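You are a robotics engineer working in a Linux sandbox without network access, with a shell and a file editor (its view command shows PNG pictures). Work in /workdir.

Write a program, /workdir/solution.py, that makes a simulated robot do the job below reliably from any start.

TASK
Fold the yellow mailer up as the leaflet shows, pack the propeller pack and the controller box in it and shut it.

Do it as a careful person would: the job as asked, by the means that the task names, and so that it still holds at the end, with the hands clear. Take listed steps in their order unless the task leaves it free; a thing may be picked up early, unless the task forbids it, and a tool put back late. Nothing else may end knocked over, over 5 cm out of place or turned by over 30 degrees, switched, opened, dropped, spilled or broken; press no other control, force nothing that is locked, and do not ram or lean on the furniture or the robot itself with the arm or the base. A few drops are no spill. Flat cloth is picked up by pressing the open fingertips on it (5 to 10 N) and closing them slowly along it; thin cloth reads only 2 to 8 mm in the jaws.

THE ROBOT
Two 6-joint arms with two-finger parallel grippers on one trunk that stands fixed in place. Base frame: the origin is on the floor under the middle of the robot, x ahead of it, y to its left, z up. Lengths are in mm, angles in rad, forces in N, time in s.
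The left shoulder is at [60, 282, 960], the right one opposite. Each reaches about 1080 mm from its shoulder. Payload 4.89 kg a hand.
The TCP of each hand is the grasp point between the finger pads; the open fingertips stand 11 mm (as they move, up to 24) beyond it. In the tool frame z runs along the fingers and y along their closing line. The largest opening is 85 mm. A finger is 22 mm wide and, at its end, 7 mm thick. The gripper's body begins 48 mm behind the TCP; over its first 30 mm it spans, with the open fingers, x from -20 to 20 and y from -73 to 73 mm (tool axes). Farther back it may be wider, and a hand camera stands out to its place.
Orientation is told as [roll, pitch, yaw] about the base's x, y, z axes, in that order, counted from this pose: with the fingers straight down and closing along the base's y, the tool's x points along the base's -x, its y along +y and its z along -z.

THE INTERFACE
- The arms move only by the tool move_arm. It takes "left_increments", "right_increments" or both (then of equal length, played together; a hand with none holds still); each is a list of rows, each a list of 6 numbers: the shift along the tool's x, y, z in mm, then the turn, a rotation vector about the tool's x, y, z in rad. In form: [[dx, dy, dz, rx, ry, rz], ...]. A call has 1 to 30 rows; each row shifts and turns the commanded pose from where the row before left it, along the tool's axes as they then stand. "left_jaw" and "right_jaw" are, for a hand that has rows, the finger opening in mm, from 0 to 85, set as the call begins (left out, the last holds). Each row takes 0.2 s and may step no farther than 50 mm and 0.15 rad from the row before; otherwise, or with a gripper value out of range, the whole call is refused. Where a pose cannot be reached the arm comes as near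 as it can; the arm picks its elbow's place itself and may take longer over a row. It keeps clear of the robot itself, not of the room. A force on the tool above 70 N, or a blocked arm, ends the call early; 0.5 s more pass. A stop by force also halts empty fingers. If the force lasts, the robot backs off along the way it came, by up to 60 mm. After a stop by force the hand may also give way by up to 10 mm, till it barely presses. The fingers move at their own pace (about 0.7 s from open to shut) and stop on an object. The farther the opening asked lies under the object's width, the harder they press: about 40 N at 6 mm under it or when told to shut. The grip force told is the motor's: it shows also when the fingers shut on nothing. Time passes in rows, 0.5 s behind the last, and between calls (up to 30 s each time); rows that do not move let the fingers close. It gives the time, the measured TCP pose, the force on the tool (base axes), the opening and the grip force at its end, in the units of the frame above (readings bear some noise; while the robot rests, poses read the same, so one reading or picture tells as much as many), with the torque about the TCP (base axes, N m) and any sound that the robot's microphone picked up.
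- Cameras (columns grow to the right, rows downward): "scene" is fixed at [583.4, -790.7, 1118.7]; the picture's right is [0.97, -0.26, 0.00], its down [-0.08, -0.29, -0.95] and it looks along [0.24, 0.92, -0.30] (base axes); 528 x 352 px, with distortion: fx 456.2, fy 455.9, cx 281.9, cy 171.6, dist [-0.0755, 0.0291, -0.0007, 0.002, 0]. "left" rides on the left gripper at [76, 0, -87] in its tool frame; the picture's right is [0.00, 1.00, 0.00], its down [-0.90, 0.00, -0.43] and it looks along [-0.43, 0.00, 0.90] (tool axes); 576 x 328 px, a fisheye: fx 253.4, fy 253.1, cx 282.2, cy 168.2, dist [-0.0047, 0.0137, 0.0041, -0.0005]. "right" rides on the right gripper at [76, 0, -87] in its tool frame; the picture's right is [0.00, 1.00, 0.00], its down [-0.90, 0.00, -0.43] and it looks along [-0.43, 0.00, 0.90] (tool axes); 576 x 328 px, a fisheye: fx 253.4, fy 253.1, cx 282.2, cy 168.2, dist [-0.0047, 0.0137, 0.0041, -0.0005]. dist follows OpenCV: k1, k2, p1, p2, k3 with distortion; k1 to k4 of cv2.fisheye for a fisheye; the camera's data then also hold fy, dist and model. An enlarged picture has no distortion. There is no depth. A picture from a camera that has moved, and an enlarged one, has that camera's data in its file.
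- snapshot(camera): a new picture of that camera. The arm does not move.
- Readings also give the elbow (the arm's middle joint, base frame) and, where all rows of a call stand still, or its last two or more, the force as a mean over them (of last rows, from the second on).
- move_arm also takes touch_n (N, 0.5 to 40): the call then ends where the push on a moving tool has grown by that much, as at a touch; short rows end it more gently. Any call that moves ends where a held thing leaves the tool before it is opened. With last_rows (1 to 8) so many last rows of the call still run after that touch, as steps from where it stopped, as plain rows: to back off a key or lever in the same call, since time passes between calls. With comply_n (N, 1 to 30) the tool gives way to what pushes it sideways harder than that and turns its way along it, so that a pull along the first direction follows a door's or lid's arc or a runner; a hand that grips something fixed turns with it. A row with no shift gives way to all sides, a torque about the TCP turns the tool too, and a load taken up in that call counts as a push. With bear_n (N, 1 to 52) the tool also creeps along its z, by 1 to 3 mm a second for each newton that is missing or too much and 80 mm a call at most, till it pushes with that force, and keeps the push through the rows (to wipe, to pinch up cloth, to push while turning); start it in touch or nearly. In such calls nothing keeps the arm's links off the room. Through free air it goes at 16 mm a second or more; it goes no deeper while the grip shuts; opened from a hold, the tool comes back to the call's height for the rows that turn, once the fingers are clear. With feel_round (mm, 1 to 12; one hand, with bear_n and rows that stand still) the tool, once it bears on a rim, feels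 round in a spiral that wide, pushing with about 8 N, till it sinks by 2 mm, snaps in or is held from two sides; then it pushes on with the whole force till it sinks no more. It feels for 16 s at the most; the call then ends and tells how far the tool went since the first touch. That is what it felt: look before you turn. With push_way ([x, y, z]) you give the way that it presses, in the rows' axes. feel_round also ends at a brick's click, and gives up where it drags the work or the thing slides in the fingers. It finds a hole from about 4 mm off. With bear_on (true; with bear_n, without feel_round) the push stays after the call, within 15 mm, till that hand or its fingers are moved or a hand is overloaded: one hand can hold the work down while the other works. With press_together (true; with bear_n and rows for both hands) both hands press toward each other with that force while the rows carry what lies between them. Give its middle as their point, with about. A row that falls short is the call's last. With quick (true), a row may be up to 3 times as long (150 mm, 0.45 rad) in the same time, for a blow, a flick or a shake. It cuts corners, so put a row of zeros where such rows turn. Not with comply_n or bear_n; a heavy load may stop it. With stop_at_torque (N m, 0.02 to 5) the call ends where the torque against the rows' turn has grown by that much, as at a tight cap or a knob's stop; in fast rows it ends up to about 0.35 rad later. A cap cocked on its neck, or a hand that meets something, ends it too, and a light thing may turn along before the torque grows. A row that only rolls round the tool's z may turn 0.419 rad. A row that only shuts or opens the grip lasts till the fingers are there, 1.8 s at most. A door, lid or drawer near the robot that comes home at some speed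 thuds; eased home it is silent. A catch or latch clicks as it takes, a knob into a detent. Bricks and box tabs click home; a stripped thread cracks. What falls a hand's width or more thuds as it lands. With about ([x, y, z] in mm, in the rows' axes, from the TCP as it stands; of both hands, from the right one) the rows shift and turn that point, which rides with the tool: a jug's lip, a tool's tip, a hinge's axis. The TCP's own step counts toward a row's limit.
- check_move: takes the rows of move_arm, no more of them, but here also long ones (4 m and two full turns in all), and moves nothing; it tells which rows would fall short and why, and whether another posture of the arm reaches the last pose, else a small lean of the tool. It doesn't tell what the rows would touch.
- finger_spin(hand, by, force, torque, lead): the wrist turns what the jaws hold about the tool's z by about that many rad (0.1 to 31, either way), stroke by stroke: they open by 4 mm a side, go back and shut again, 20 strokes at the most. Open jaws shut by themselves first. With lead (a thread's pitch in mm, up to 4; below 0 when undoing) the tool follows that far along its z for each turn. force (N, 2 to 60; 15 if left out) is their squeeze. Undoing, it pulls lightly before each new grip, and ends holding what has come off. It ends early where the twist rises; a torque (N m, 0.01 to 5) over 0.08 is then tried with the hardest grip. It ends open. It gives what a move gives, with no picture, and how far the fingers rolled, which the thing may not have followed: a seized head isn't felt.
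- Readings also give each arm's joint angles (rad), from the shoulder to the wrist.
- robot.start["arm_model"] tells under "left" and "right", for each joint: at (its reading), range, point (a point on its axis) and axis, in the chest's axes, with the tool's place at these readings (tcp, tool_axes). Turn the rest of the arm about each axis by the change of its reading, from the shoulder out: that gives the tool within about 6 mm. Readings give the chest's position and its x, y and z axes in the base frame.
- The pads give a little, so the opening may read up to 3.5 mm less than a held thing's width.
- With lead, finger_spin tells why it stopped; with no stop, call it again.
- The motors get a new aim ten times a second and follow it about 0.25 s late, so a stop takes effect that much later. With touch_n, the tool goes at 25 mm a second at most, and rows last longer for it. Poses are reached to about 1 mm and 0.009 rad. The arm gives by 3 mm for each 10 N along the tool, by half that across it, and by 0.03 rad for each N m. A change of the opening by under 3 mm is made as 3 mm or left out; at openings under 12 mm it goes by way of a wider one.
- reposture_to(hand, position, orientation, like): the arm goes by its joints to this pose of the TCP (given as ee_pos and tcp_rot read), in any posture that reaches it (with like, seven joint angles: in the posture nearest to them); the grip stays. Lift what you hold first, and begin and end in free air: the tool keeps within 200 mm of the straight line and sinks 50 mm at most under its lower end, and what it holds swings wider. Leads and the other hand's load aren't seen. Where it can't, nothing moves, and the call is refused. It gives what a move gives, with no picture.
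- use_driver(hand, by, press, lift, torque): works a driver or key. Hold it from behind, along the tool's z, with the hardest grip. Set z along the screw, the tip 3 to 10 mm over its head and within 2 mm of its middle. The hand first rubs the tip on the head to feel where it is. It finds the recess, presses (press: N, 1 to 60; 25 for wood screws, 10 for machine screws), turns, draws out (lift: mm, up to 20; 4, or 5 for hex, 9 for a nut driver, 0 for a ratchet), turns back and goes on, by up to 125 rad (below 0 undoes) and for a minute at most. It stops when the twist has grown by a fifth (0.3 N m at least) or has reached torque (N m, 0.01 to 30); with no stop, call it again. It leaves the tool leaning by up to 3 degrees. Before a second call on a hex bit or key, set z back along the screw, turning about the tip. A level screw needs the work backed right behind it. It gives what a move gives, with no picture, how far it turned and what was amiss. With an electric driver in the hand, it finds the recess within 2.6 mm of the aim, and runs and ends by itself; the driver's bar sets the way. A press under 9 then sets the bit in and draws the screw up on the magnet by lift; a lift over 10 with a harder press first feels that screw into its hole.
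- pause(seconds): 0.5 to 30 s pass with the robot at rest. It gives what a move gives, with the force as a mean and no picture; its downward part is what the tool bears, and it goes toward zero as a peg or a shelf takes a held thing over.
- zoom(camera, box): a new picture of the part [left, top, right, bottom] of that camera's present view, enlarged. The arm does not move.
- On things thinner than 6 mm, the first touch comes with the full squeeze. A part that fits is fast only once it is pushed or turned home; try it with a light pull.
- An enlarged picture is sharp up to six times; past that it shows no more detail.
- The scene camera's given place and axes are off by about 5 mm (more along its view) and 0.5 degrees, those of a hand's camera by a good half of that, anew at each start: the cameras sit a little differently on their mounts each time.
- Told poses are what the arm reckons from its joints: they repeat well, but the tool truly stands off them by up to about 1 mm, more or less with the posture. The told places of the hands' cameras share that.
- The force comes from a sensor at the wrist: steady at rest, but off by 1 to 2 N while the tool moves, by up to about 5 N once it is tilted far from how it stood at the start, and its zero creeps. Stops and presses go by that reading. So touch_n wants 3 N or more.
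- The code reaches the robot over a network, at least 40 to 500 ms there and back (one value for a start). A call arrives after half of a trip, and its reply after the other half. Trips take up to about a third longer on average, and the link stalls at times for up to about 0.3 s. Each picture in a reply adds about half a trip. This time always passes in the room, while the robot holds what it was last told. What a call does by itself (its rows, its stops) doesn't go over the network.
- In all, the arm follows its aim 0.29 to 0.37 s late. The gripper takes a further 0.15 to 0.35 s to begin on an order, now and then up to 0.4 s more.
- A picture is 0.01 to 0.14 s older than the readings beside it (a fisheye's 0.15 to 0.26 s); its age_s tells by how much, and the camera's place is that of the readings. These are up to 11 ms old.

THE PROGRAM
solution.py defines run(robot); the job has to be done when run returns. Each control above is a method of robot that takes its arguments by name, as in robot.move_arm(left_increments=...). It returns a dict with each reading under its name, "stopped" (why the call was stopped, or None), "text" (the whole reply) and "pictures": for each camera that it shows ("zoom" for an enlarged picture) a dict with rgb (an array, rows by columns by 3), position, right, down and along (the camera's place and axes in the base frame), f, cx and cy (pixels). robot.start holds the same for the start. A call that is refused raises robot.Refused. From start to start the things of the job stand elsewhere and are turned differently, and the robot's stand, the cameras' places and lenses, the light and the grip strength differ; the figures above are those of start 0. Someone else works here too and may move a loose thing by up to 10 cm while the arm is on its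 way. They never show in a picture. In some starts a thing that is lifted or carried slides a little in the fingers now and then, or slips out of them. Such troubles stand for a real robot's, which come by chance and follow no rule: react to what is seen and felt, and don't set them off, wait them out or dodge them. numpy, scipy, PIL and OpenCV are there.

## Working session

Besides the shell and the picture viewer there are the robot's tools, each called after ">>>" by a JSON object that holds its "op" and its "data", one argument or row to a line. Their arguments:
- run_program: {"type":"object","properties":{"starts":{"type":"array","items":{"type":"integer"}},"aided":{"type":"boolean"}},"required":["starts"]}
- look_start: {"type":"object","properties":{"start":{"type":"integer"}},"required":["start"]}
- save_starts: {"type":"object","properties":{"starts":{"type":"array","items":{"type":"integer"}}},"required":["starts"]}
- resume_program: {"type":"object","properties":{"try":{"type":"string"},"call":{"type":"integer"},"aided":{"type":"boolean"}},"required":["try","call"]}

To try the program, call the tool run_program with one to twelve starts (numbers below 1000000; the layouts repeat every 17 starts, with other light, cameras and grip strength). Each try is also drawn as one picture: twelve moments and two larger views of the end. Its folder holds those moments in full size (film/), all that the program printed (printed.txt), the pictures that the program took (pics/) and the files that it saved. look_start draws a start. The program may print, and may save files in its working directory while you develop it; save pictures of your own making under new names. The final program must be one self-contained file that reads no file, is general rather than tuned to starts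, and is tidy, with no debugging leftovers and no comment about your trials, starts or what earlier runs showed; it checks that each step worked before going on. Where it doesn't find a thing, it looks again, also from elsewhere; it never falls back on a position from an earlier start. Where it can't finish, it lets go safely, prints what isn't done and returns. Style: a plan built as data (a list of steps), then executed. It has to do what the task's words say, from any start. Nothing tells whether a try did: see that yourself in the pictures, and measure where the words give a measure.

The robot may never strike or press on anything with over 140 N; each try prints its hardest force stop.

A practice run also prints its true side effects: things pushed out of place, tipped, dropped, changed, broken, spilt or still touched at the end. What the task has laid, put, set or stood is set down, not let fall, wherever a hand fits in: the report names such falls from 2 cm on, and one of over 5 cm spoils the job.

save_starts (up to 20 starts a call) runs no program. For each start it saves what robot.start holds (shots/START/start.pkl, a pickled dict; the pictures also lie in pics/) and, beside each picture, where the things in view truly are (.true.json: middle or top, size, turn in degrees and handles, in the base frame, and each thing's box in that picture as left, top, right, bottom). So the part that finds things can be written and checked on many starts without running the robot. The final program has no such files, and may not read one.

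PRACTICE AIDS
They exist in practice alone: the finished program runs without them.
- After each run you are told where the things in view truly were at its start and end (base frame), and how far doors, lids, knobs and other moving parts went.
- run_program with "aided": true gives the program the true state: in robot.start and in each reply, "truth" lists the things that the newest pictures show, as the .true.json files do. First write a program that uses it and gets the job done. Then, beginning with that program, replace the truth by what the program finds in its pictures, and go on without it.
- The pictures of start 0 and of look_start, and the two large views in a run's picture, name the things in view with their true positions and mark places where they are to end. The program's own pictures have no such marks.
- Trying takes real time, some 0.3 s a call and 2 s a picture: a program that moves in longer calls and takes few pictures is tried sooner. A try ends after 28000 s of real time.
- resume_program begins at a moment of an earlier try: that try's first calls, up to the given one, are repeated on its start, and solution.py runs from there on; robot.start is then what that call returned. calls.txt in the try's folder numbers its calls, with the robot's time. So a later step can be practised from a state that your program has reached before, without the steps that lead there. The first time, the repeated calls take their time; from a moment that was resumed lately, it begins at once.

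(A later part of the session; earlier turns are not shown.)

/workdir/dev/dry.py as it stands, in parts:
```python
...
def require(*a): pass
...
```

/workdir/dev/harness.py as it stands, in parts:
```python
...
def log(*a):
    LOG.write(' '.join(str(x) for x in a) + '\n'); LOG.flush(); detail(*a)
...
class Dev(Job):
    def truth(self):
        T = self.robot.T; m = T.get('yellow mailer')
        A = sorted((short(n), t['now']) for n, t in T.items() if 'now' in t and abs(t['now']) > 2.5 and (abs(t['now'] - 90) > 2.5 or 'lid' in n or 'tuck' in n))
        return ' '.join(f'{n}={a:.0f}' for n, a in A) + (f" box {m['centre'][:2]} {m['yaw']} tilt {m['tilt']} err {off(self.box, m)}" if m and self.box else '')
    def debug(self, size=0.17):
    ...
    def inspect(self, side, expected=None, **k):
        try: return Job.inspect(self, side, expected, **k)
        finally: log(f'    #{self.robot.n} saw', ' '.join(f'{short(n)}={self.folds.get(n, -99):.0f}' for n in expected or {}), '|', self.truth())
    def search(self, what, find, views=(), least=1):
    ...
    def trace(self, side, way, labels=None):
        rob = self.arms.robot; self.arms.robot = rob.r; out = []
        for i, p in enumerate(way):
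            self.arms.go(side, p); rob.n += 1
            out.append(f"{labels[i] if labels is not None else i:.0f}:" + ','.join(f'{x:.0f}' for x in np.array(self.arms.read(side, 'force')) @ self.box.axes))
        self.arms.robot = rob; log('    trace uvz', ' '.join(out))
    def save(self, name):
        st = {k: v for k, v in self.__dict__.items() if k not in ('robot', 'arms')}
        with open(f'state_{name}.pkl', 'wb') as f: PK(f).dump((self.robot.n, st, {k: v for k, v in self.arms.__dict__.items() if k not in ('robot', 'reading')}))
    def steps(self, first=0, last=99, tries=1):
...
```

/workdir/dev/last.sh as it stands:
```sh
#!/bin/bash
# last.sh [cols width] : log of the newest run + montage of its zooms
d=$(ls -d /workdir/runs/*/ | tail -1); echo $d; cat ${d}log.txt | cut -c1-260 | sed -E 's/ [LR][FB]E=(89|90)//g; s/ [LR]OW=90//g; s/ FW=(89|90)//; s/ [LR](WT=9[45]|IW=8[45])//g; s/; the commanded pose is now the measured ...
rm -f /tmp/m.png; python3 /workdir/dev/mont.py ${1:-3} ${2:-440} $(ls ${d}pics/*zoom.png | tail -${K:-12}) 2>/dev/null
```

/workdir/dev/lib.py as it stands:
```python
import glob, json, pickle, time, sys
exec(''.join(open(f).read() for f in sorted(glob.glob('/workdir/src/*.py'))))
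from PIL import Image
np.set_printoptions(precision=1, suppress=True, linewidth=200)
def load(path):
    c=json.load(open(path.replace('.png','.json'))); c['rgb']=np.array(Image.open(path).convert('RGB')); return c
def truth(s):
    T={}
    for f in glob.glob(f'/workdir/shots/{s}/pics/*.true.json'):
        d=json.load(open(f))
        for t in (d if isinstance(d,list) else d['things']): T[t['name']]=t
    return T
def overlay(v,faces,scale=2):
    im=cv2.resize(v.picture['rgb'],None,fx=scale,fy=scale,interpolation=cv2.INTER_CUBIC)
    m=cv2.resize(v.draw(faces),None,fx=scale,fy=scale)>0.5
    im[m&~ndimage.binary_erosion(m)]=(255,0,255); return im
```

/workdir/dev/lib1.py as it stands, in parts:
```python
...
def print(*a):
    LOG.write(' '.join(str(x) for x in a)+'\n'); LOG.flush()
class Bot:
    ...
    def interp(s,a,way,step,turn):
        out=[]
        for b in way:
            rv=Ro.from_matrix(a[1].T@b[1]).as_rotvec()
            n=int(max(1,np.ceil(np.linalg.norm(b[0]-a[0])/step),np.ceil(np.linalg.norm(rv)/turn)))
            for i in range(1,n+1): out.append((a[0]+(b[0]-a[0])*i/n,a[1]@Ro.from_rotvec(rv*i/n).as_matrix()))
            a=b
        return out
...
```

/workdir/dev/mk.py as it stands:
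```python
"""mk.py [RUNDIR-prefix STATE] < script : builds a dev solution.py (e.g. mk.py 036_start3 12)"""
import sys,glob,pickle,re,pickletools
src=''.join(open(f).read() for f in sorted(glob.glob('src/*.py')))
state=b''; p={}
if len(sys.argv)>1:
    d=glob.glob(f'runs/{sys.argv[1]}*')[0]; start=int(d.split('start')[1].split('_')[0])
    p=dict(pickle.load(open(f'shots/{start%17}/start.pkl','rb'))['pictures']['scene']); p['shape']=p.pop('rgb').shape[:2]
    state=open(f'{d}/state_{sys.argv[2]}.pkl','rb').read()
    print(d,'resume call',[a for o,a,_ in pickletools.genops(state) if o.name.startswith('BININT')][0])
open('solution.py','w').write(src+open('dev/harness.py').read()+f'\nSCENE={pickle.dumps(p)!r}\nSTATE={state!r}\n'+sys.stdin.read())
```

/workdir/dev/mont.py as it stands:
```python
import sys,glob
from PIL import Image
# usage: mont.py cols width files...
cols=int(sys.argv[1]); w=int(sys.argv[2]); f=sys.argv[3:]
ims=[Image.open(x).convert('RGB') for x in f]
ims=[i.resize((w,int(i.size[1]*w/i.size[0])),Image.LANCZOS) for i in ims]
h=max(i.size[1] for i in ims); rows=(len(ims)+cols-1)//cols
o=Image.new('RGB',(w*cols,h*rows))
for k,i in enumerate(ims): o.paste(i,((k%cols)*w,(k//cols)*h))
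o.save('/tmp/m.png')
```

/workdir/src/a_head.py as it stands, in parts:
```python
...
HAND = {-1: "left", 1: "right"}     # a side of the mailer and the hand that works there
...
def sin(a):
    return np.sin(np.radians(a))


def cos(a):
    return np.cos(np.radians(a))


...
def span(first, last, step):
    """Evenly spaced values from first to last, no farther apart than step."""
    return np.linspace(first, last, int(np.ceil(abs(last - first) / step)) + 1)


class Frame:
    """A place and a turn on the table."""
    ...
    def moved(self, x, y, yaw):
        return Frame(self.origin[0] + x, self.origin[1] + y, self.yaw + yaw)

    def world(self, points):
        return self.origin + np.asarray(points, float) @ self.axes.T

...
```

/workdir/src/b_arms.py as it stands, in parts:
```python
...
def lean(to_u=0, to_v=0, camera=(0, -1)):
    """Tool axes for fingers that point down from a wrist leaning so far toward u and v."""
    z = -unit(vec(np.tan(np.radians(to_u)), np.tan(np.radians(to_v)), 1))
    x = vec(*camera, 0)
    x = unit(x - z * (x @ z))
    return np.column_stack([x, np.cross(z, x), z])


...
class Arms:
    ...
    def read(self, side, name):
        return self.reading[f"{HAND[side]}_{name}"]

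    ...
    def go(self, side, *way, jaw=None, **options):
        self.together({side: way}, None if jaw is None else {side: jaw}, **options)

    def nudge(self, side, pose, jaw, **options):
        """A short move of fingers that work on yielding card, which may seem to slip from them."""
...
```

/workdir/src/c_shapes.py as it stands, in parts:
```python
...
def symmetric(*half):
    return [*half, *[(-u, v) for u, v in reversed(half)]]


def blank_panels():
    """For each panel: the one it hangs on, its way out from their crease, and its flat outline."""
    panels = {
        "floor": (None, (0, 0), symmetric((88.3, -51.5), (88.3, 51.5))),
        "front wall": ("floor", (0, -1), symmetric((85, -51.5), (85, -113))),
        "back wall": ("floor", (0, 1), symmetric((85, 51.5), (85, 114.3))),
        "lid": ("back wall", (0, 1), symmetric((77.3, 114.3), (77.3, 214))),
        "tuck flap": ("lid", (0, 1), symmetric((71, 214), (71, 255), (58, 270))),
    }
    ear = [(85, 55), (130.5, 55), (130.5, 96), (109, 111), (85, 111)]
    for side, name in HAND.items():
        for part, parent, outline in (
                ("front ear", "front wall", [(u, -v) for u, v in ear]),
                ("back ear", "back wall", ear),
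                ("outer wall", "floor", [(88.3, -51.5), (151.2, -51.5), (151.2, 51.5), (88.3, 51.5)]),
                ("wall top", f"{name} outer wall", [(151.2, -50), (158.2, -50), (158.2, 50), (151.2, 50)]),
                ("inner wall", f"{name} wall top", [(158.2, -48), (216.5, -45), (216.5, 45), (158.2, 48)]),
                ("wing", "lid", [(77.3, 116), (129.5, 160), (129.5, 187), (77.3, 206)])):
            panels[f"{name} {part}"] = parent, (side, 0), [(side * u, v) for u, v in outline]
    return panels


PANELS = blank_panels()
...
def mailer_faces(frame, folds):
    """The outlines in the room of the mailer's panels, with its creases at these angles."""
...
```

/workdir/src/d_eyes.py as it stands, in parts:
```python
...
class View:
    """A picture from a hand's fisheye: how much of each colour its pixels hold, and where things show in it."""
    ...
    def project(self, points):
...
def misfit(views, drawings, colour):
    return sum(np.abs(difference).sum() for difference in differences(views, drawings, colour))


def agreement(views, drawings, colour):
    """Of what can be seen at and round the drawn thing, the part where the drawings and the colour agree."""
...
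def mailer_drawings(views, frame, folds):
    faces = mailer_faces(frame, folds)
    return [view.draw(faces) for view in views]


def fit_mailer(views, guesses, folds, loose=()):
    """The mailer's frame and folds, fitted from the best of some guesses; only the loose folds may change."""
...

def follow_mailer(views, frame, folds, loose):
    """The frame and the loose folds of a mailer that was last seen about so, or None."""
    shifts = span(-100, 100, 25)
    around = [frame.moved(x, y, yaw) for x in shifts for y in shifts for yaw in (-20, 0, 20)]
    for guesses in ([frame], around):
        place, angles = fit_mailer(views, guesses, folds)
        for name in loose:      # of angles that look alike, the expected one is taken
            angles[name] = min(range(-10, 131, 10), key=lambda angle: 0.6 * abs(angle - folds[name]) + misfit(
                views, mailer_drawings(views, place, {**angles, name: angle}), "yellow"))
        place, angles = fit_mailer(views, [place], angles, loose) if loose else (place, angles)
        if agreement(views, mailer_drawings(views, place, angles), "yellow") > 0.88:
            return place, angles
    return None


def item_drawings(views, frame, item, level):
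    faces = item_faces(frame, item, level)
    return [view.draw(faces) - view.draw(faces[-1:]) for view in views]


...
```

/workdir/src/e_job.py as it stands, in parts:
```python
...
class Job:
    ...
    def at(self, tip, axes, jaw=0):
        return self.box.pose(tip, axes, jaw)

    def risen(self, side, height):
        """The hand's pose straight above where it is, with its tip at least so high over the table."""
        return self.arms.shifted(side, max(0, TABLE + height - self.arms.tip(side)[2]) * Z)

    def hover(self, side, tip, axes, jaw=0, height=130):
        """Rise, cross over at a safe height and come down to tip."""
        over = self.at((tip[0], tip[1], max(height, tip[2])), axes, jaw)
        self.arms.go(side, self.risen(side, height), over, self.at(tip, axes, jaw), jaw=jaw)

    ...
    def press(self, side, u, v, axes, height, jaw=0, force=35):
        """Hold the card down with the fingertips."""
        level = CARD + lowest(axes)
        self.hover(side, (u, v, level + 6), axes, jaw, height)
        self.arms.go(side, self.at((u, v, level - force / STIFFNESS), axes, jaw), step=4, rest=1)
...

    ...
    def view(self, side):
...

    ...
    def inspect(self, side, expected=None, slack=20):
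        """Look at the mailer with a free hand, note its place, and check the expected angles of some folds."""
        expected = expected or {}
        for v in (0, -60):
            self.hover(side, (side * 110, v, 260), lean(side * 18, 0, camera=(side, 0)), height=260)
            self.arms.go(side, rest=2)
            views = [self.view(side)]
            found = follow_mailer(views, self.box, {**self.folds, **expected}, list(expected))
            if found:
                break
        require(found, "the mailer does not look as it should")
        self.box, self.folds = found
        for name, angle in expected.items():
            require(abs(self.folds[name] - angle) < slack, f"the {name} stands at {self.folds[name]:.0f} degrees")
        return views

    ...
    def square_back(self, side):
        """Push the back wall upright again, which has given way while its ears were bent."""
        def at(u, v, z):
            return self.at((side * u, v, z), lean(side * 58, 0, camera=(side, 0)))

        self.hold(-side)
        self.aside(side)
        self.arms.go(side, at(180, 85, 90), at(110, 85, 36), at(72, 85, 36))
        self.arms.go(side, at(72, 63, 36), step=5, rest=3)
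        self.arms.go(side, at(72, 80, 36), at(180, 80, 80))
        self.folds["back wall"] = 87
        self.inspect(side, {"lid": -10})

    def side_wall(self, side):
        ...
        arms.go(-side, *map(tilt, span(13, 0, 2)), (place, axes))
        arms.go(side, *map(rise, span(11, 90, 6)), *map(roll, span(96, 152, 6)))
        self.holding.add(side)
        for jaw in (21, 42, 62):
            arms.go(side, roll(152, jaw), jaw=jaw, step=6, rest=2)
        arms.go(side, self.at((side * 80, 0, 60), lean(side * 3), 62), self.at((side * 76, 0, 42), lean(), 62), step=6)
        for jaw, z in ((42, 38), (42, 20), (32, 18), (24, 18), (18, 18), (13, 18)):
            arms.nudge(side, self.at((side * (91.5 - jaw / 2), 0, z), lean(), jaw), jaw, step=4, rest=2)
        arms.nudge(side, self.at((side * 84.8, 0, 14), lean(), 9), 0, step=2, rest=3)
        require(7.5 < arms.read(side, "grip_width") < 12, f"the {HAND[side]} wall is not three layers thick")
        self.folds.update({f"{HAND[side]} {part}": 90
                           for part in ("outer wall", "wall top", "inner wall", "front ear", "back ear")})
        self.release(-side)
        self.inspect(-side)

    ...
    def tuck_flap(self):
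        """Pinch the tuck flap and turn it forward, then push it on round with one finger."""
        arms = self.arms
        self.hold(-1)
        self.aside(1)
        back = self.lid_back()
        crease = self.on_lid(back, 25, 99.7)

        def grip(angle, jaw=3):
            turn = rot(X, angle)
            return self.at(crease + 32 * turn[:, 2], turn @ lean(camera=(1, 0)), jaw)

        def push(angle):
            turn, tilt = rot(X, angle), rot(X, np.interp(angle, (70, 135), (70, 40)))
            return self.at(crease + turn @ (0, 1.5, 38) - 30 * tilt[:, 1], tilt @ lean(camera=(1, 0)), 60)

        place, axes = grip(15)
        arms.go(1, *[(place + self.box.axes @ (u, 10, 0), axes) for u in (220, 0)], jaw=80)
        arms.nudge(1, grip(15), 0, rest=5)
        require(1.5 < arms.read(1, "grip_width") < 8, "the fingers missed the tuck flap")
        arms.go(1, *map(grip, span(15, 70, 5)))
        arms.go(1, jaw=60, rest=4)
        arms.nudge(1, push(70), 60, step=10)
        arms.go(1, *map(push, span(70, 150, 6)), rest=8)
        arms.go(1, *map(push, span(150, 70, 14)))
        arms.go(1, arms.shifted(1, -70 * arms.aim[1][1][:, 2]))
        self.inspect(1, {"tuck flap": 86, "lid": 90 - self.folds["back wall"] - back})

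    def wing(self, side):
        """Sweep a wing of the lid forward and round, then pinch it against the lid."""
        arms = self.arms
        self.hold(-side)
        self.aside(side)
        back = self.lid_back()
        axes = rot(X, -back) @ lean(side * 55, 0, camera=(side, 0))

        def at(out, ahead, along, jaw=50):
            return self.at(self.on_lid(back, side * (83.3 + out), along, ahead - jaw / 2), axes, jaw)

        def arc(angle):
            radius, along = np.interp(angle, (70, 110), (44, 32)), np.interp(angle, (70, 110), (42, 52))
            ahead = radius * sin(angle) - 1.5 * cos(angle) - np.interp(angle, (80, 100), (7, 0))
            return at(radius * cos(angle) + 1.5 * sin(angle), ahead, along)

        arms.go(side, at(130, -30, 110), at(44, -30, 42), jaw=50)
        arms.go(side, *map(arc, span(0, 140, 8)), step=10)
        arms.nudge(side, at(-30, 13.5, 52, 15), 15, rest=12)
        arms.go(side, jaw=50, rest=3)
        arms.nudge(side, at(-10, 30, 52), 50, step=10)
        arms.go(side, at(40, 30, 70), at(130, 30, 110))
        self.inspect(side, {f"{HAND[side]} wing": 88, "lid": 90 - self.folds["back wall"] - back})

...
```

```bash
cd /workdir; ls runs/036_start7/pics | grep png | tr '\n' ' '; ls runs/036_start7 runs/036_start7/pics | grep -v -E "png|state" | head -8; cat > /tmp/t2.py <<'E'
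exec(open('dev/lib.py').read())
import io
class UPK(pickle.Unpickler):
    def persistent_load(s, i): return globals()[i]
n,st,ar=UPK(open('runs/036_start7/state_9.pkl','rb')).load(); M=st['mounts']; print(M)
fs=[f for f in sorted(glob.glob('runs/036_start7/pics/*.png')) if 'zoom' not in f][-9:]
def F(**k):
    nm={''.join(w[0] for w in n.split()).upper() if n!='lid' else 'LID':n for n in PANELS}; return {nm[a]:v for a,v in k.items()}
cases=[(Frame(655,30,-96),F(BW=81)),(Frame(658,31,-97),F(BW=80,FW=87,LFE=-13,RFE=-13)),(Frame(661,29,-96),F(BW=75,FW=90,LFE=87,LBE=88,RFE=-13)),(Frame(677,32,-92),F(BW=77,FW=90,LFE=86,LBE=88,RFE=95,RBE=89)),
(Frame(677,32,-92),F(BW=81,FW=90,LFE=86,LBE=88,RFE=95,RBE=89)),(Frame(679,32,-94),F(BW=81,FW=90,LFE=86,LBE=88,RFE=90,RBE=89,ROW=90,RIW=111,RWT=69))]
ims=[]
for f,(fr,fo) in zip(fs,cases):
    v=View(load(f),M[-1 if 'left' in f else 1]); ims.append(overlay(v,mailer_faces(fr,fo))[:460,300:830])
Image.fromarray(np.vstack([np.hstack(ims[:3]),np.hstack(ims[3:6])])).save('/tmp/m.png')
E
python3 /tmp/t2.py
```

```text
000_left.png 000_right.png 000_scene.png 002_left.png 003_right.png 006_left.png 007_right.png 010_left.png 011_right.png 014_right.png 027_left.png 045_left.png 046_right.png 049_left.png 050_right.png 053_left.png 054_right.png 057_left.png 058_right.png 075_left.png 089_left.png 111_left.png 136_right.png 144_right.png 170_left.png 196_right.png 207_left.png 210_left.png 211_zoom.png runs/036_start7:
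calls.txt
detail.txt
film
log.txt
pics
printed.txt
solution.py
{-1: array([ 0.3, -2.4,  1.6, -0.2,  0. ,  0.1]), 1: array([ 3.4, -3.5, -1.9, -0.1,  0.1, -0. ])}
```

View /tmp/m.png

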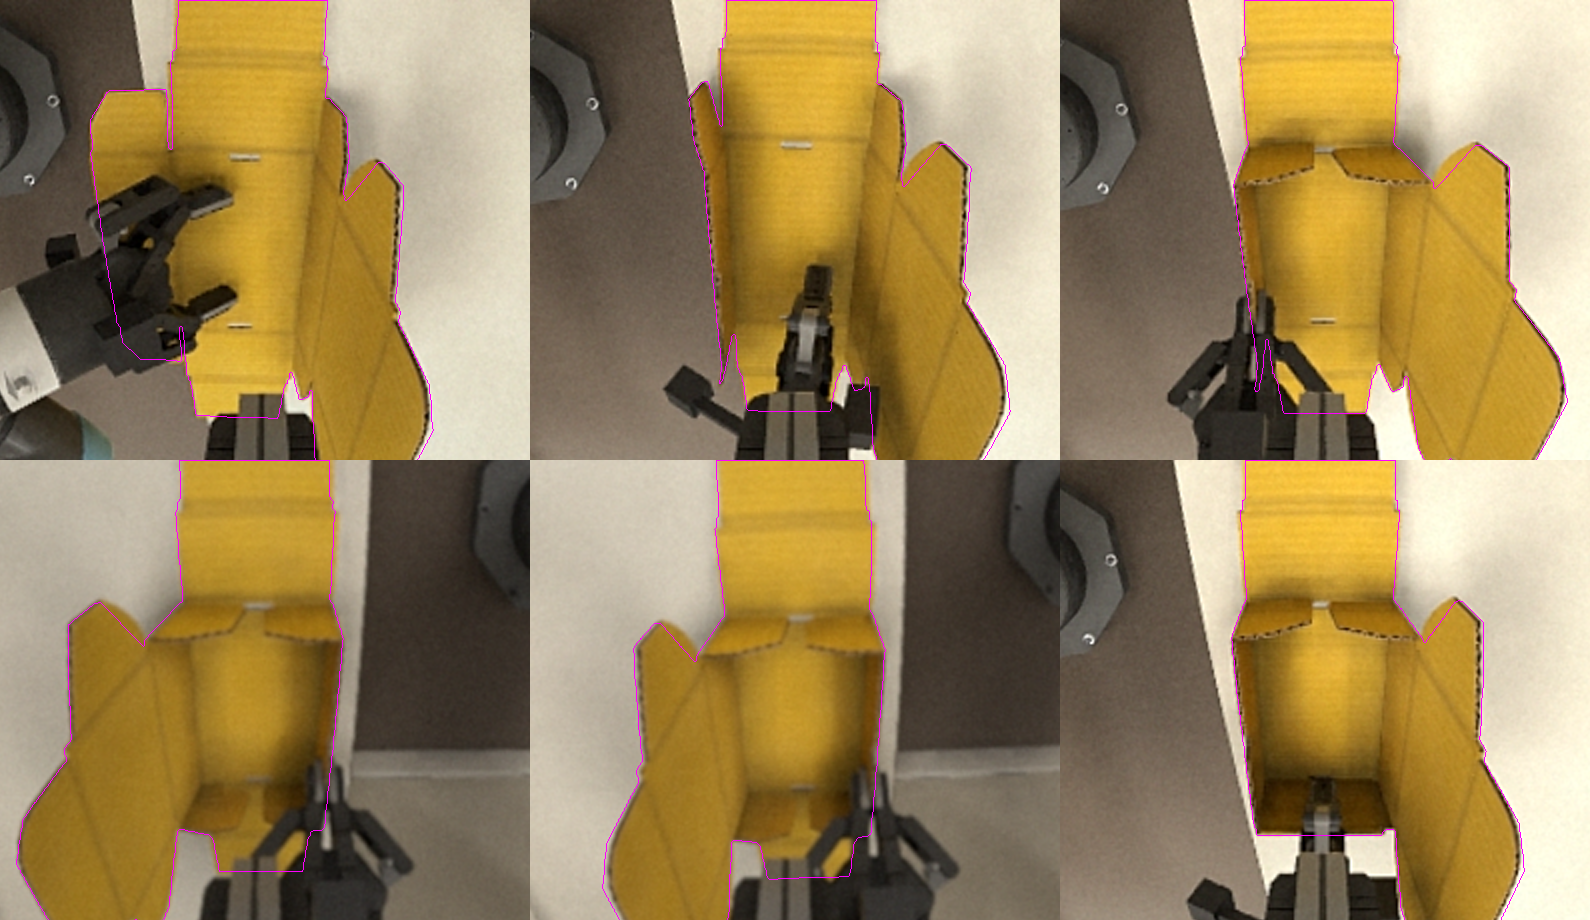

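```bash
cd /workdir; cat > /tmp/t2.py <<'E'
exec(open('dev/lib.py').read())
class UPK(pickle.Unpickler):
    def persistent_load(s, i): return globals()[i]
out=[]
for run,f,side in (('036_start7','054_right',1),('036_start7','053_left',-1)):
    n,st,ar=UPK(open(f'runs/{run}/state_8.pkl','rb')).load(); M=st['mounts']; b=st['box']
    v=View(load(f'runs/{run}/pics/{f}.png'),M[side]); S=4
    u,w=np.meshgrid(side*np.arange(40,230,1/S),np.arange(290,-130,-1/S)[:900])
    px=v.project(b.world(np.dstack([u,w,np.full_like(u,2.5)]))).astype(np.float32)
    im=cv2.remap(v.picture['rgb'],px,None,cv2.INTER_CUBIC)
    for n,(p,wy,o) in PANELS.items():
        cv2.polylines(im,[np.int32([((side*a-40)*S,(290-c)*S) for a,c in o])],True,(255,0,255),1)
    for a in range(40,230,10):
        for c in range(290,60,-10): cv2.circle(im,((a-40)*S,(290-c)*S),1 if (a%50 or c%50) else 3,(0,0,255),-1)
    out.append(im[:,:460])
Image.fromarray(np.hstack(out)).save('/tmp/m.png')
E
python3 /tmp/t2.py
```

```text
(no output)
```

View /tmp/m.png

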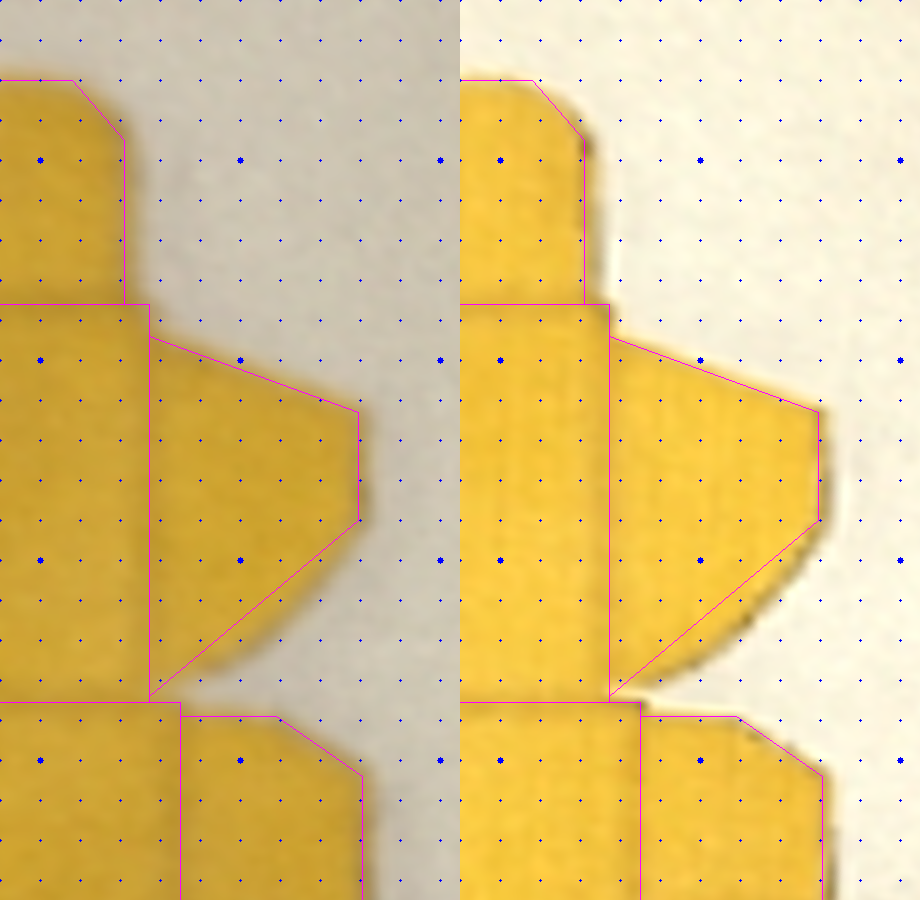

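```bash
cd /workdir; python3 - <<'E'
s=open('src/c_shapes.py').read()
s=s.replace("symmetric((71, 214), (71, 255), (58, 270))","symmetric((75, 214), (72.5, 253), (67, 265), (56, 270))")
s=s.replace("[(77.3, 116), (129.5, 160), (129.5, 187), (77.3, 206)]","[(77.3, 117), (96, 123), (116, 139), (130, 162), (130, 188), (77.3, 207)]")
open('src/c_shapes.py','w').write(s)
s=open('src/d_eyes.py').read()
i=s.index('def follow_mailer'); k=s.index('def item_drawings')
s=s[:i]+'''def follow_mailer(views, frame, folds, doubted):
    """The frame and folds of a mailer that was last seen about so, or None; the doubted folds may be anything."""
    loose = [name for name in ("back wall", "lid", "front wall") if name in folds and name not in doubted] + doubted
    shifts = span(-100, 100, 25)
    for guesses in ([frame], [frame.moved(x, y, yaw) for x in shifts for y in shifts for yaw in (-20, 0, 20)]):
        place, angles = fit_mailer(views, guesses, folds, loose)
        for name in doubted:        # of angles that look alike, the one nearest to the expected is taken
            angles[name] = min([angles[name], *range(-10, 131, 10)], key=lambda angle: abs(angle - folds[name]) + misfit(
                views, mailer_drawings(views, place, {**angles, name: angle}), "yellow"))
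        place, angles = fit_mailer(views, [place], angles, loose)
        if agreement(views, mailer_drawings(views, place, angles), "yellow") > 0.88:
            return place, angles
    return None


'''+s[k:]
open('src/d_eyes.py','w').write(s)
s=open('src/e_job.py').read()
i=s.index('        expected = expected or {}'); k=s.index('        require(found, "the mailer does not look')
s=s[:i]+'''        expected = expected or {}
        for shift in (0, 40):
            views = []
            for v, axes in ((0, lean(side * 18, 0, camera=(side, 0))), (-50, lean(side * 15, -10))):
                tip = side * (120 + shift), v - shift, 270 + shift
                self.arms.go(side, self.risen(side, 260), self.at(tip, axes), jaw=0, rest=3)
                views.append(self.view(side))
            found = follow_mailer(views, self.box, {**self.folds, **expected}, list(expected))
            if found:
                break
'''+s[k:]
s=s.replace('''        self.folds["back wall"] = 87
        self.inspect(side, {"lid": -10})''','''        self.inspect(side, {"back wall": 86}, slack=12)''')
s=s.replace('''{"tuck flap": 86, "lid": 90 - self.folds["back wall"] - back}''','{"tuck flap": 86}').replace('''{f"{HAND[side]} wing": 88, "lid": 90 - self.folds["back wall"] - back}''','{f"{HAND[side]} wing": 88}')
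s=s.replace('''        arms.nudge(side, self.at((side * 84.8, 0, 14), lean(), 9), 0, step=2, rest=3)
''','''        self.lock(side)
''')
open('src/e_job.py','w').write(s)
s=open('dev/harness.py').read()
s=s.replace("for n in expected or {}), '|'","for n in {**{k: 0 for k in ('back wall', 'lid', 'front wall') if k in self.folds}, **(expected or {})}), '|'")
open('dev/harness.py','w').write(s)
E
cat > /tmp/s.py <<'E'
def lock(self, side):
    a = self.arms; self.angles()
    ax = lean(0, -40)
    a.nudge(side, self.at((side * 85, 25, 32), ax, 13), 13, step=5, turn=4)
    self.debug()
    self.trace(side, [self.at((side * 85, 25, z), ax, 13) for z in (28, 25, 22, 19, 16)], (28, 25, 22, 19, 16))
    self.debug()
    a.nudge(side, self.at((side * 85, 25, 16), ax, 13), 0, rest=5)
    self.debug()
    a.nudge(side, self.at((side * 85, 25, 16), ax, 13), 13, rest=5)
    self.debug()
    a.nudge(side, self.at((side * 85, 25, 16), ax, 13), 0, rest=5)
Job.lock = lock
def script(j):
    j.inspect(1); j.steps(13, 13); j.debug()
E
python3 dev/dry.py <<E
$(cat /tmp/s.py | sed 's/self.trace(side, \(.*\), (28, 25, 22, 19, 16))/a.go(side, *\1)/; s/j.steps(13, 13)/j.folds.update({"back wall":90,"lid":0});j.steps(13,14)/')
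E
python3 dev/mk.py 036_start7 13 < /tmp/s.py
```

```text
edge 600 y 40
 rows 379
edge 650 y 40
 rows 379
runs/036_start7 resume call 113
```

>>> {"op": "resume_program", "data": {
  "try": "036_start7",
  "call": 113,
  "aided": true
}}

```text
start 7: the program ran to its end; ended at 401 s after 42 calls; force stops 0; side effects: mailer right side is still touched; mailer right roll is still touched; mailer right inner is still touched; picture: runs/037_start7/film.png
truly, at the start (base frame, mm): yellow mailer middle [768.0, 114.0, 752.0], turned -76.0 degrees; propeller pack middle [759.0, 360.0, 760.0], turned -38.0 degrees; yellow mailer inside top [772.0, 115.0, 753.0], turned -76.0 degrees; controller box middle [951.0, -176.0, 759.0], turned -127.0 degrees; yellow mailer left inner wall middle [723.0, 297.0, 751.0], turned to 0.0 degrees (shut 90.0, open 0.0); yellow mailer left front ear middle [663.0, 199.0, 752.0], turned to -0.0 degrees (shut 90.0, open 0.0); yellow mailer right front ear middle [715.0, -10.0, 752.0], turned to -0.0 degrees (shut 90.0, open 0.0); yellow mailer left wall top middle [731.0, 264.0, 751.0], turned to -0.0 degrees (shut 90.0, open 0.0); yellow mailer left outer wall middle [739.0, 230.0, 751.0], turned to -0.0 degrees (shut 90.0, open 0.0); yellow mailer right inner wall middle [814.0, -69.0, 751.0], turned to 0.0 degrees (shut 90.0, open 0.0); red plug middle [651.0, -453.0, 757.0], turned 0.0 degrees; yellow mailer right wall top middle [805.0, -36.0, 751.0], turned to 0.0 degrees (shut 90.0, open 0.0); yellow mailer right outer wall middle [797.0, -3.0, 751.0], turned to -0.0 degrees (shut 90.0, open 0.0); yellow plug middle [714.0, -460.0, 756.0], turned 0.0 degrees; yellow mailer front wall middle [688.0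, 94.0, 752.0], turned to -0.0 degrees (shut 90.0, open 0.0); yellow mailer left back ear middle [821.0, 238.0, 751.0], turned to 0.0 degrees (shut 90.0, open 0.0)
truly, at the end (base frame, mm): yellow mailer middle [677.0, 33.0, 752.0], turned -93.0 degrees; propeller pack middle [808.0, 442.0, 758.0], turned 0.0 degrees; yellow mailer inside top [681.0, 33.0, 753.0], turned -93.0 degrees; controller box middle [800.0, -329.0, 759.0], turned -180.0 degrees; yellow mailer right inner wall middle [673.0, -49.0, 786.0], turned to 111.3 degrees (shut 90.0, open 0.0); yellow mailer right outer wall middle [672.0, -55.0, 783.0], turned to 90.0 degrees (shut 90.0, open 0.0); yellow mailer right back ear middle [706.0, -54.0, 785.0], turned to 89.5 degrees (shut 90.0, open 0.0); yellow mailer right wall top middle [672.0, -52.0, 816.0], turned to 68.7 degrees (shut 90.0, open 0.0); yellow mailer right front ear middle [643.0, -51.0, 782.0], turned to 89.5 degrees (shut 90.0, open 0.0); yellow mailer right lid wing middle [740.0, -70.0, 863.0], turned to 0.0 degrees (shut 90.0, open 0.0); yellow mailer back wall middle [733.0, 30.0, 783.0], turned to 81.1 degrees (shut 90.0, open 0.0); yellow mailer front wall middle [625.0, 36.0, 783.0], turned to 89.8 degrees (shut 90.0, open 0.0); yellow mailer lid middle [746.0, 29.0, 863.0], turned to -0.1 degrees (shut 90.0, open 0.0); yellow mailer left back ear middle [715.0, 117.0, 785.0], turned to 87.5 degrees (shut 90.0, open 0.0); yellow mailer left front ear middle [652.0, 121.0, 782.0], turned to 86.4 degrees (shut 90.0, open 0.0); yellow mailer tuck flap middle [757.0, 29.0, 940.0], turned to 1.1 degrees (shut 90.0, open 0.0)
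truly, parts that move: yellow mailer left inner wall turns from 90 (shut) to 0 (open) degrees: 0 at the start, 0 to 0 on the way, -0 at the end; yellow mailer left front ear turns from 90 (shut) to 0 (open) degrees: -0 at the start, -27.9 to 152.2 on the way, 86.4 at the end; yellow mailer right front ear turns from 90 (shut) to 0 (open) degrees: -0 at the start, -27.9 to 165.9 on the way, 89.5 at the end; yellow mailer left wall top turns from 90 (shut) to 0 (open) degrees: -0 at the start, -0 to 0.8 on the way, 0.8 at the end; yellow mailer left outer wall turns from 90 (shut) to 0 (open) degrees: -0 at the start, -0.7 to 12.8 on the way, 0.7 at the end; yellow mailer right inner wall turns from 90 (shut) to 0 (open) degrees: 0 at the start, 0 to 111.3 on the way, 111.3 at the end; yellow mailer right wall top turns from 90 (shut) to 0 (open) degrees: 0 at the start, 0 to 70.6 on the way, 68.7 at the end; yellow mailer right outer wall turns from 90 (shut) to 0 (open) degrees: -0 at the start, -0 to 90.5 on the way, 90 at the end
```

```bash
cd /workdir; dev/last.sh 3 500
```

```text
/workdir/runs/037_start7/
    #117 saw BW=82 LID=0 FW=91 | BW=81 LFE=86 RFE=95 box [677.0, 32.0] -92.0 tilt 0 err [ 2.3  1.3 -1.2]
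[13] @117 side_wall 1
    ang BW=81 LFE=86 RIW=106 RWT=70 box [676.0, 33.0] -93.0 tilt 0 err [ 3.3  0.3 -0.2]
    dbg BW=81 LFE=86 RIW=111 RWT=65 box [677.0, 33.0] -92.0 tilt 0 err [ 2.3  0.3 -1.2] [array([-32.9, -54.7,  33.3]), array([85. , 26.3, 30.9])]
    trace uvz 28:-0,-1,1 25:-0,-0,1 22:-0,-0,3 19:-2,-2,7 16:-1,-2,14
    dbg BW=81 LFE=86 RIW=107 RWT=70 box [676.0, 32.0] -92.0 tilt 0 err [ 3.3  1.3 -1.2] [array([-32.9, -55.1,  33.2]), array([84.6, 25.6, 19.8])]
    dbg BW=81 LFE=86 RIW=110 RWT=70 box [676.0, 33.0] -92.0 tilt 0 err [ 3.3  0.3 -1.2] [array([-33. , -55. ,  33.2]), array([85.3, 26. , 19.9])]
    dbg BW=81 LFE=86 RIW=109 RWT=68 box [676.0, 33.0] -92.0 tilt 0 err [ 3.3  0.3 -1.2] [array([-32.9, -55. ,  33.2]), array([85.3, 25.6, 20.3])]
    #154 saw BW=82 LID=0 FW=91 | BW=81 LFE=86 RIW=111 RWT=69 box [677.0, 33.0] -93.0 tilt 0 err [1.4 0.1 0.6]
[14] @154 end
    dbg BW=81 LFE=86 RIW=111 RWT=69 box [677.0, 33.0] -93.0 tilt 0 err [1.4 0.1 0.6] [array([-121.5,  -44.8,  270.9]), array([85.2, 24.8, 20.2])]
```

View /tmp/m.png

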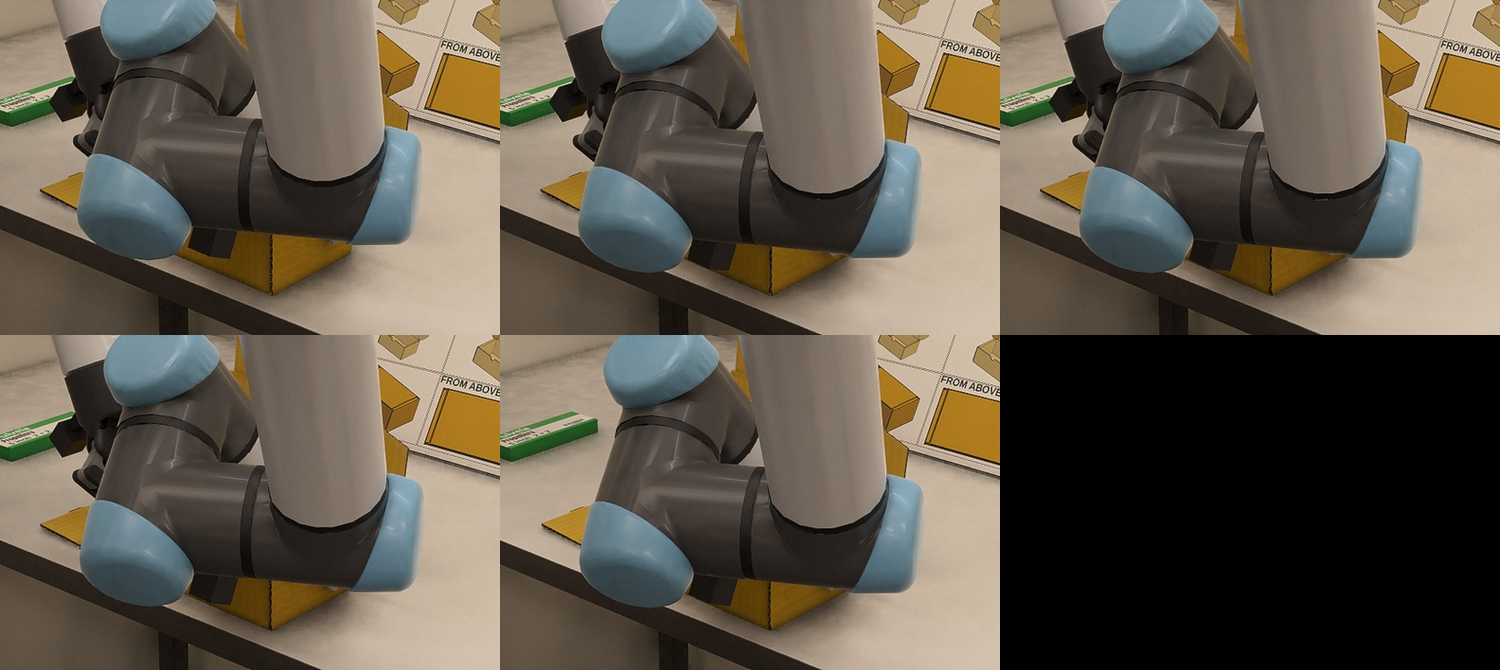

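```bash
cd /workdir
grep -A14 "^\[8\]" runs/036_start7/detail.txt | cut -c1-130;  grep -A12 "^\[8\]" runs/036_start0/detail.txt | cut -c1-130
cat > /tmp/s.py <<'E'
def script(self):
    arms = self.arms
    def arc(angle):
        u, radius = np.interp(angle, (80, 112), (-48, -20)), np.interp(angle, (80, 112), (190, 50))
        axes = lean(np.interp(angle, (45, 100), (-50, -25)), np.interp(angle, (30, 90, 120, 150), (0, 30, 30, 15)), camera=(1, 0))
        return self.at((u, 51.5 + radius * cos(angle), 1.5 + radius * sin(angle)), axes)
    def show(t):
        self.robot.snapshot(camera='scene'); log(t, self.truth(), *[np.array(arms.read(s, 'force')) @ self.box.axes for s in HAND], arms.read(1, 'grip_width'))
    self.hover(1, (30, -102, 12), lean(15, -10), height=90)
    arms.go(1, self.at((30, -102, -8), lean(15, -10)), step=4, rest=1); show('seesaw')
    place, axes = arc(6)
    arms.go(-1, *[(place + self.box.axes @ (-70, 0, z), axes) for z in (120, 10)], arc(6), jaw=0); show('under')
    self.press(1, 0, -25, lean(0, -50), height=40, jaw=85); show('pressed')
    for a, b in ((6, 40), (40, 80), (84, 112), (112, 132), (132, 142), (142, 153)):
        arms.go(-1, *map(arc, span(a, b, 7 if a < 80 else 4))); show(b)
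    self.debug()
E
python3 dev/mk.py 036_start7 8 < /tmp/s.py
```

```text
[8] @44 back_wall
  #45 107.4 hover:494 R FL [-0.2, 0.1, -0.4] w0.0 FR [-0.5, -0.3, 1.1] w0.0
  #46 109.6 back_wall:716 R FL [-0.1, 0.2, -0.2] w0.0 FR [-0.5, -0.9, 4.0] w0.0
  #47 114.1 back_wall:718 L FL [-1.6, 0.4, -0.1] w0.0 FR [-1.2, 0.2, 3.5] w0.0
  #48 116.9 hover:494 R FL [-0.9, 0.8, -0.2] w0.0 FR [-0.3, -1.1, 1.2] w85.2
  #49 119.3 press:504 R FL [0.0, 1.2, -0.6] w0.0 FR [-1.2, -7.3, 32.3] w85.5
  #50 126.2 back_wall:720 L FL [7.2, -2.1, 11.0] w0.0 FR [-0.8, -6.8, 32.4] w85.5
  #51 127.4 back_wall:720 L FL [6.6, -2.2, 14.4] w0.0 FR [-1.1, -6.3, 32.1] w85.5
  #52 138.2 wait:185  FL [6.3, -1.5, 14.2] w0.0 FR [-1.0, -6.3, 31.9] w85.5
  #53 145.7 back_wall:723 L FL [-0.3, -0.2, -0.9] w0.0 FR [0.2, -2.7, 32.4] w85.5
  #54 150.1 hover:494 L FL [0.0, -0.1, -0.3] w0.0 FR [0.4, -2.6, 31.9] w85.5
  #55 151.7 inspect:579 L FL [0.1, 0.0, -0.4] w0.0 FR [0.2, -2.9, 32.0] w85.5
    #56 saw BW=84 | BW=81 box [655.0, 30.0] -96.0 tilt 0 err [0.6 1.7 0.6]
[9] @56 front_wall
  #57 155.4 hover:494 L FL [-0.5, -0.4, 0.1] w0.0 FR [-0.3, -3.3, 32.2] w85.5
[8] @50 back_wall
  #51 125.4 hover:494 R FL [-0.3, -0.2, -0.1] w0.0 FR [1.1, 0.8, 0.4] w0.0
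  #52 127.6 back_wall:716 R FL [-0.4, -0.5, 0.3] w0.0 FR [0.6, 0.1, 3.7] w0.0
  #53 132.3 back_wall:718 L FL [0.0, -3.1, 0.0] w0.0 FR [0.3, 0.5, 3.6] w0.0
  #54 135.1 hover:494 R FL [0.1, -3.0, -0.4] w0.0 FR [-0.3, -2.4, 5.9] w85.2
  #55 137.7 press:504 R FL [-0.5, -1.1, -0.1] w0.0 FR [0.9, -4.2, 26.5] w85.7
  #56 144.7 back_wall:720 L FL [11.8, -3.1, 13.0] w0.0 FR [1.1, -4.0, 26.8] w85.7
  #57 146.0 back_wall:720 L FL [9.4, -2.9, 16.4] w0.0 FR [1.3, -4.2, 26.8] w85.7
  #58 156.9 wait:185  FL [7.6, -2.7, 14.8] w0.0 FR [0.8, -3.8, 26.8] w85.7
  #59 163.5 back_wall:723 L FL [-0.6, -2.4, -0.7] w0.0 FR [0.8, -4.3, 27.1] w85.7
  #60 167.9 hover:494 L FL [-0.3, -1.2, -1.1] w0.0 FR [0.5, -3.5, 27.0] w85.7
  #61 169.6 inspect:579 L FL [-0.1, -1.5, -1.1] w0.0 FR [0.3, -3.4, 26.9] w85.7
    #62 saw BW=85 | BW=86 LBE=-14 LID=-7 RBE=-14 box [667.0, 40.0] -91.0 tilt 0 err [-1.8  2.6  0.3]
runs/036_start7 resume call 44
```

>>> {"op": "resume_program", "data": {
  "try": "036_start7",
  "call": 44,
  "aided": true
}}

```text
start 7: the program ran to its end; ended at 131 s after 21 calls; force stops 0; side effects: mailer is still touched; mailer back is still touched; mailer lid is still touched; picture: runs/038_start7/film.png
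truly, at the start (base frame, mm): yellow mailer middle [768.0, 114.0, 752.0], turned -76.0 degrees; propeller pack middle [759.0, 360.0, 760.0], turned -38.0 degrees; yellow mailer inside top [772.0, 115.0, 753.0], turned -76.0 degrees; controller box middle [951.0, -176.0, 759.0], turned -127.0 degrees; yellow mailer left inner wall middle [723.0, 297.0, 751.0], turned to 0.0 degrees (shut 90.0, open 0.0); yellow mailer left front ear middle [663.0, 199.0, 752.0], turned to -0.0 degrees (shut 90.0, open 0.0); yellow mailer right front ear middle [715.0, -10.0, 752.0], turned to -0.0 degrees (shut 90.0, open 0.0); yellow mailer left wall top middle [731.0, 264.0, 751.0], turned to -0.0 degrees (shut 90.0, open 0.0); yellow mailer left outer wall middle [739.0, 230.0, 751.0], turned to -0.0 degrees (shut 90.0, open 0.0); yellow mailer right inner wall middle [814.0, -69.0, 751.0], turned to 0.0 degrees (shut 90.0, open 0.0); red plug middle [651.0, -453.0, 757.0], turned 0.0 degrees; yellow mailer right wall top middle [805.0, -36.0, 751.0], turned to 0.0 degrees (shut 90.0, open 0.0); yellow mailer right outer wall middle [797.0, -3.0, 751.0], turned to -0.0 degrees (shut 90.0, open 0.0); yellow plug middle [714.0, -460.0, 756.0], turned 0.0 degrees; yellow mailer front wall middle [688.0, 94.0, 752.0], turned to -0.0 degrees (shut 90.0, open 0.0); yellow mailer left back ear middle [821.0, 238.0, 751.0], turned to 0.0 degrees (shut 90.0, open 0.0)
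truly, at the end (base frame, mm): yellow mailer middle [654.0, 30.0, 751.0], turned -95.0 degrees; propeller pack middle [808.0, 442.0, 758.0], turned 0.0 degrees; yellow mailer inside top [658.0, 29.0, 753.0], turned -95.0 degrees; controller box middle [800.0, -329.0, 759.0], turned -180.0 degrees; yellow mailer back wall middle [681.0, 27.0, 773.0], turned to 138.3 degrees (shut 90.0, open 0.0); yellow mailer lid middle [628.0, 32.0, 833.0], turned to -11.4 degrees (shut 90.0, open 0.0); yellow mailer front wall middle [571.0, 38.0, 751.0], turned to -0.0 degrees (shut 90.0, open 0.0); yellow mailer left back ear middle [695.0, 134.0, 774.0], turned to -7.1 degrees (shut 90.0, open 0.0); yellow mailer left lid wing middle [637.0, 132.0, 833.0], turned to 1.2 degrees (shut 90.0, open 0.0); yellow mailer left outer wall middle [665.0, 149.0, 751.0], turned to 0.0 degrees (shut 90.0, open 0.0); yellow mailer left front ear middle [583.0, 144.0, 752.0], turned to 0.1 degrees (shut 90.0, open 0.0); yellow mailer right back ear middle [674.0, -80.0, 774.0], turned to -7.1 degrees (shut 90.0, open 0.0); yellow mailer right lid wing middle [619.0, -68.0, 833.0], turned to 0.0 degrees (shut 90.0, open 0.0); yellow mailer left wall top middle [668.0, 184.0, 752.0], turned to 0.0 degrees (shut 90.0, open 0.0); yellow mailer right outer wall middle [642.0, -90.0, 752.0], turned to 0.0 degrees (shut 90.0, open 0.0); yellow mailer right front ear middle [562.0, -70.0, 752.0], turned to 0.5 degrees (shut 90.0, open 0.0)
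truly, parts that move: yellow mailer left inner wall turns from 90 (shut) to 0 (open) degrees: 0 at the start, 0 to 0 on the way, 0 at the end; yellow mailer left front ear turns from 90 (shut) to 0 (open) degrees: -0 at the start, -0 to 0.1 on the way, 0.1 at the end; yellow mailer right front ear turns from 90 (shut) to 0 (open) degrees: -0 at the start, -0 to 0.5 on the way, 0.5 at the end; yellow mailer left wall top turns from 90 (shut) to 0 (open) degrees: -0 at the start, -0 to -0 on the way, 0 at the end; yellow mailer left outer wall turns from 90 (shut) to 0 (open) degrees: -0 at the start, -0.5 to -0 on the way, 0 at the end; yellow mailer right inner wall turns from 90 (shut) to 0 (open) degrees: 0 at the start, 0 to 0 on the way, 0 at the end; yellow mailer right wall top turns from 90 (shut) to 0 (open) degrees: 0 at the start, 0 to 0 on the way, 0 at the end; yellow mailer right outer wall turns from 90 (shut) to 0 (open) degrees: -0 at the start, -0 to 0.1 on the way, 0 at the end
```

```bash
cd /workdir; dev/last.sh 1 700
```

```text
/workdir/runs/038_start7/
seesaw FW=-3 box [662.0, 37.0] -92.0 tilt 26 err [ 8.5  0.8 -0.6] [ 0.5  0.2 -0.2] [ 0.1 -0.4  3.7] 0.0
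under FW=-3 box [661.0, 37.0] -92.0 tilt 26 err [ 9.5  0.8 -0.6] [-0.9 -0.9 -0.3] [-0.5 -0.8  4.1] 0.0
pressed BW=7 LID=6 box [654.0, 30.0] -95.0 tilt 0 err [16.5  7.8  2.4] [-1.2 -0.2 -1.2] [ 4.7 -1.8 32.8] 85.5
40 BW=34 LID=12 box [654.0, 30.0] -95.0 tilt 0 err [16.5  7.8  2.4] [-2.2  0.5 -0.8] [ 4.6 -1.5 32.7] 85.5
80 BW=72 LID=11 TF=3 box [654.0, 30.0] -95.0 tilt 0 err [16.5  7.8  2.4] [-0.9 -0.1  0.8] [ 4.  -1.1 32.4] 85.5
112 BW=102 box [654.0, 30.0] -95.0 tilt 0 err [16.5  7.8  2.4] [-0.9  1.8  2.9] [ 4.4 -1.5 32.7] 85.5
132 BW=124 box [654.0, 30.0] -95.0 tilt 0 err [16.5  7.8  2.4] [0.4 1.2 2.3] [ 4.9 -1.1 32.6] 85.5
142 BW=134 LID=-4 box [654.0, 30.0] -95.0 tilt 0 err [16.5  7.8  2.4] [0.7 3.4 4.8] [ 4.6 -1.6 32.6] 85.5
153 BW=138 LBE=-7 LID=-11 RBE=-7 box [654.0, 30.0] -95.0 tilt 0 err [16.5  7.8  2.4] [ 1.6  5.7 15. ] [ 4.7 -1.4 32.2] 85.5
    dbg BW=138 LBE=-7 LID=-11 RBE=-7 box [654.0, 30.0] -95.0 tilt 0 err [16.5  7.8  2.4] [array([-19.6,  11.1,  32.6]), array([ -1.4, -24. ,  11.7])]
```

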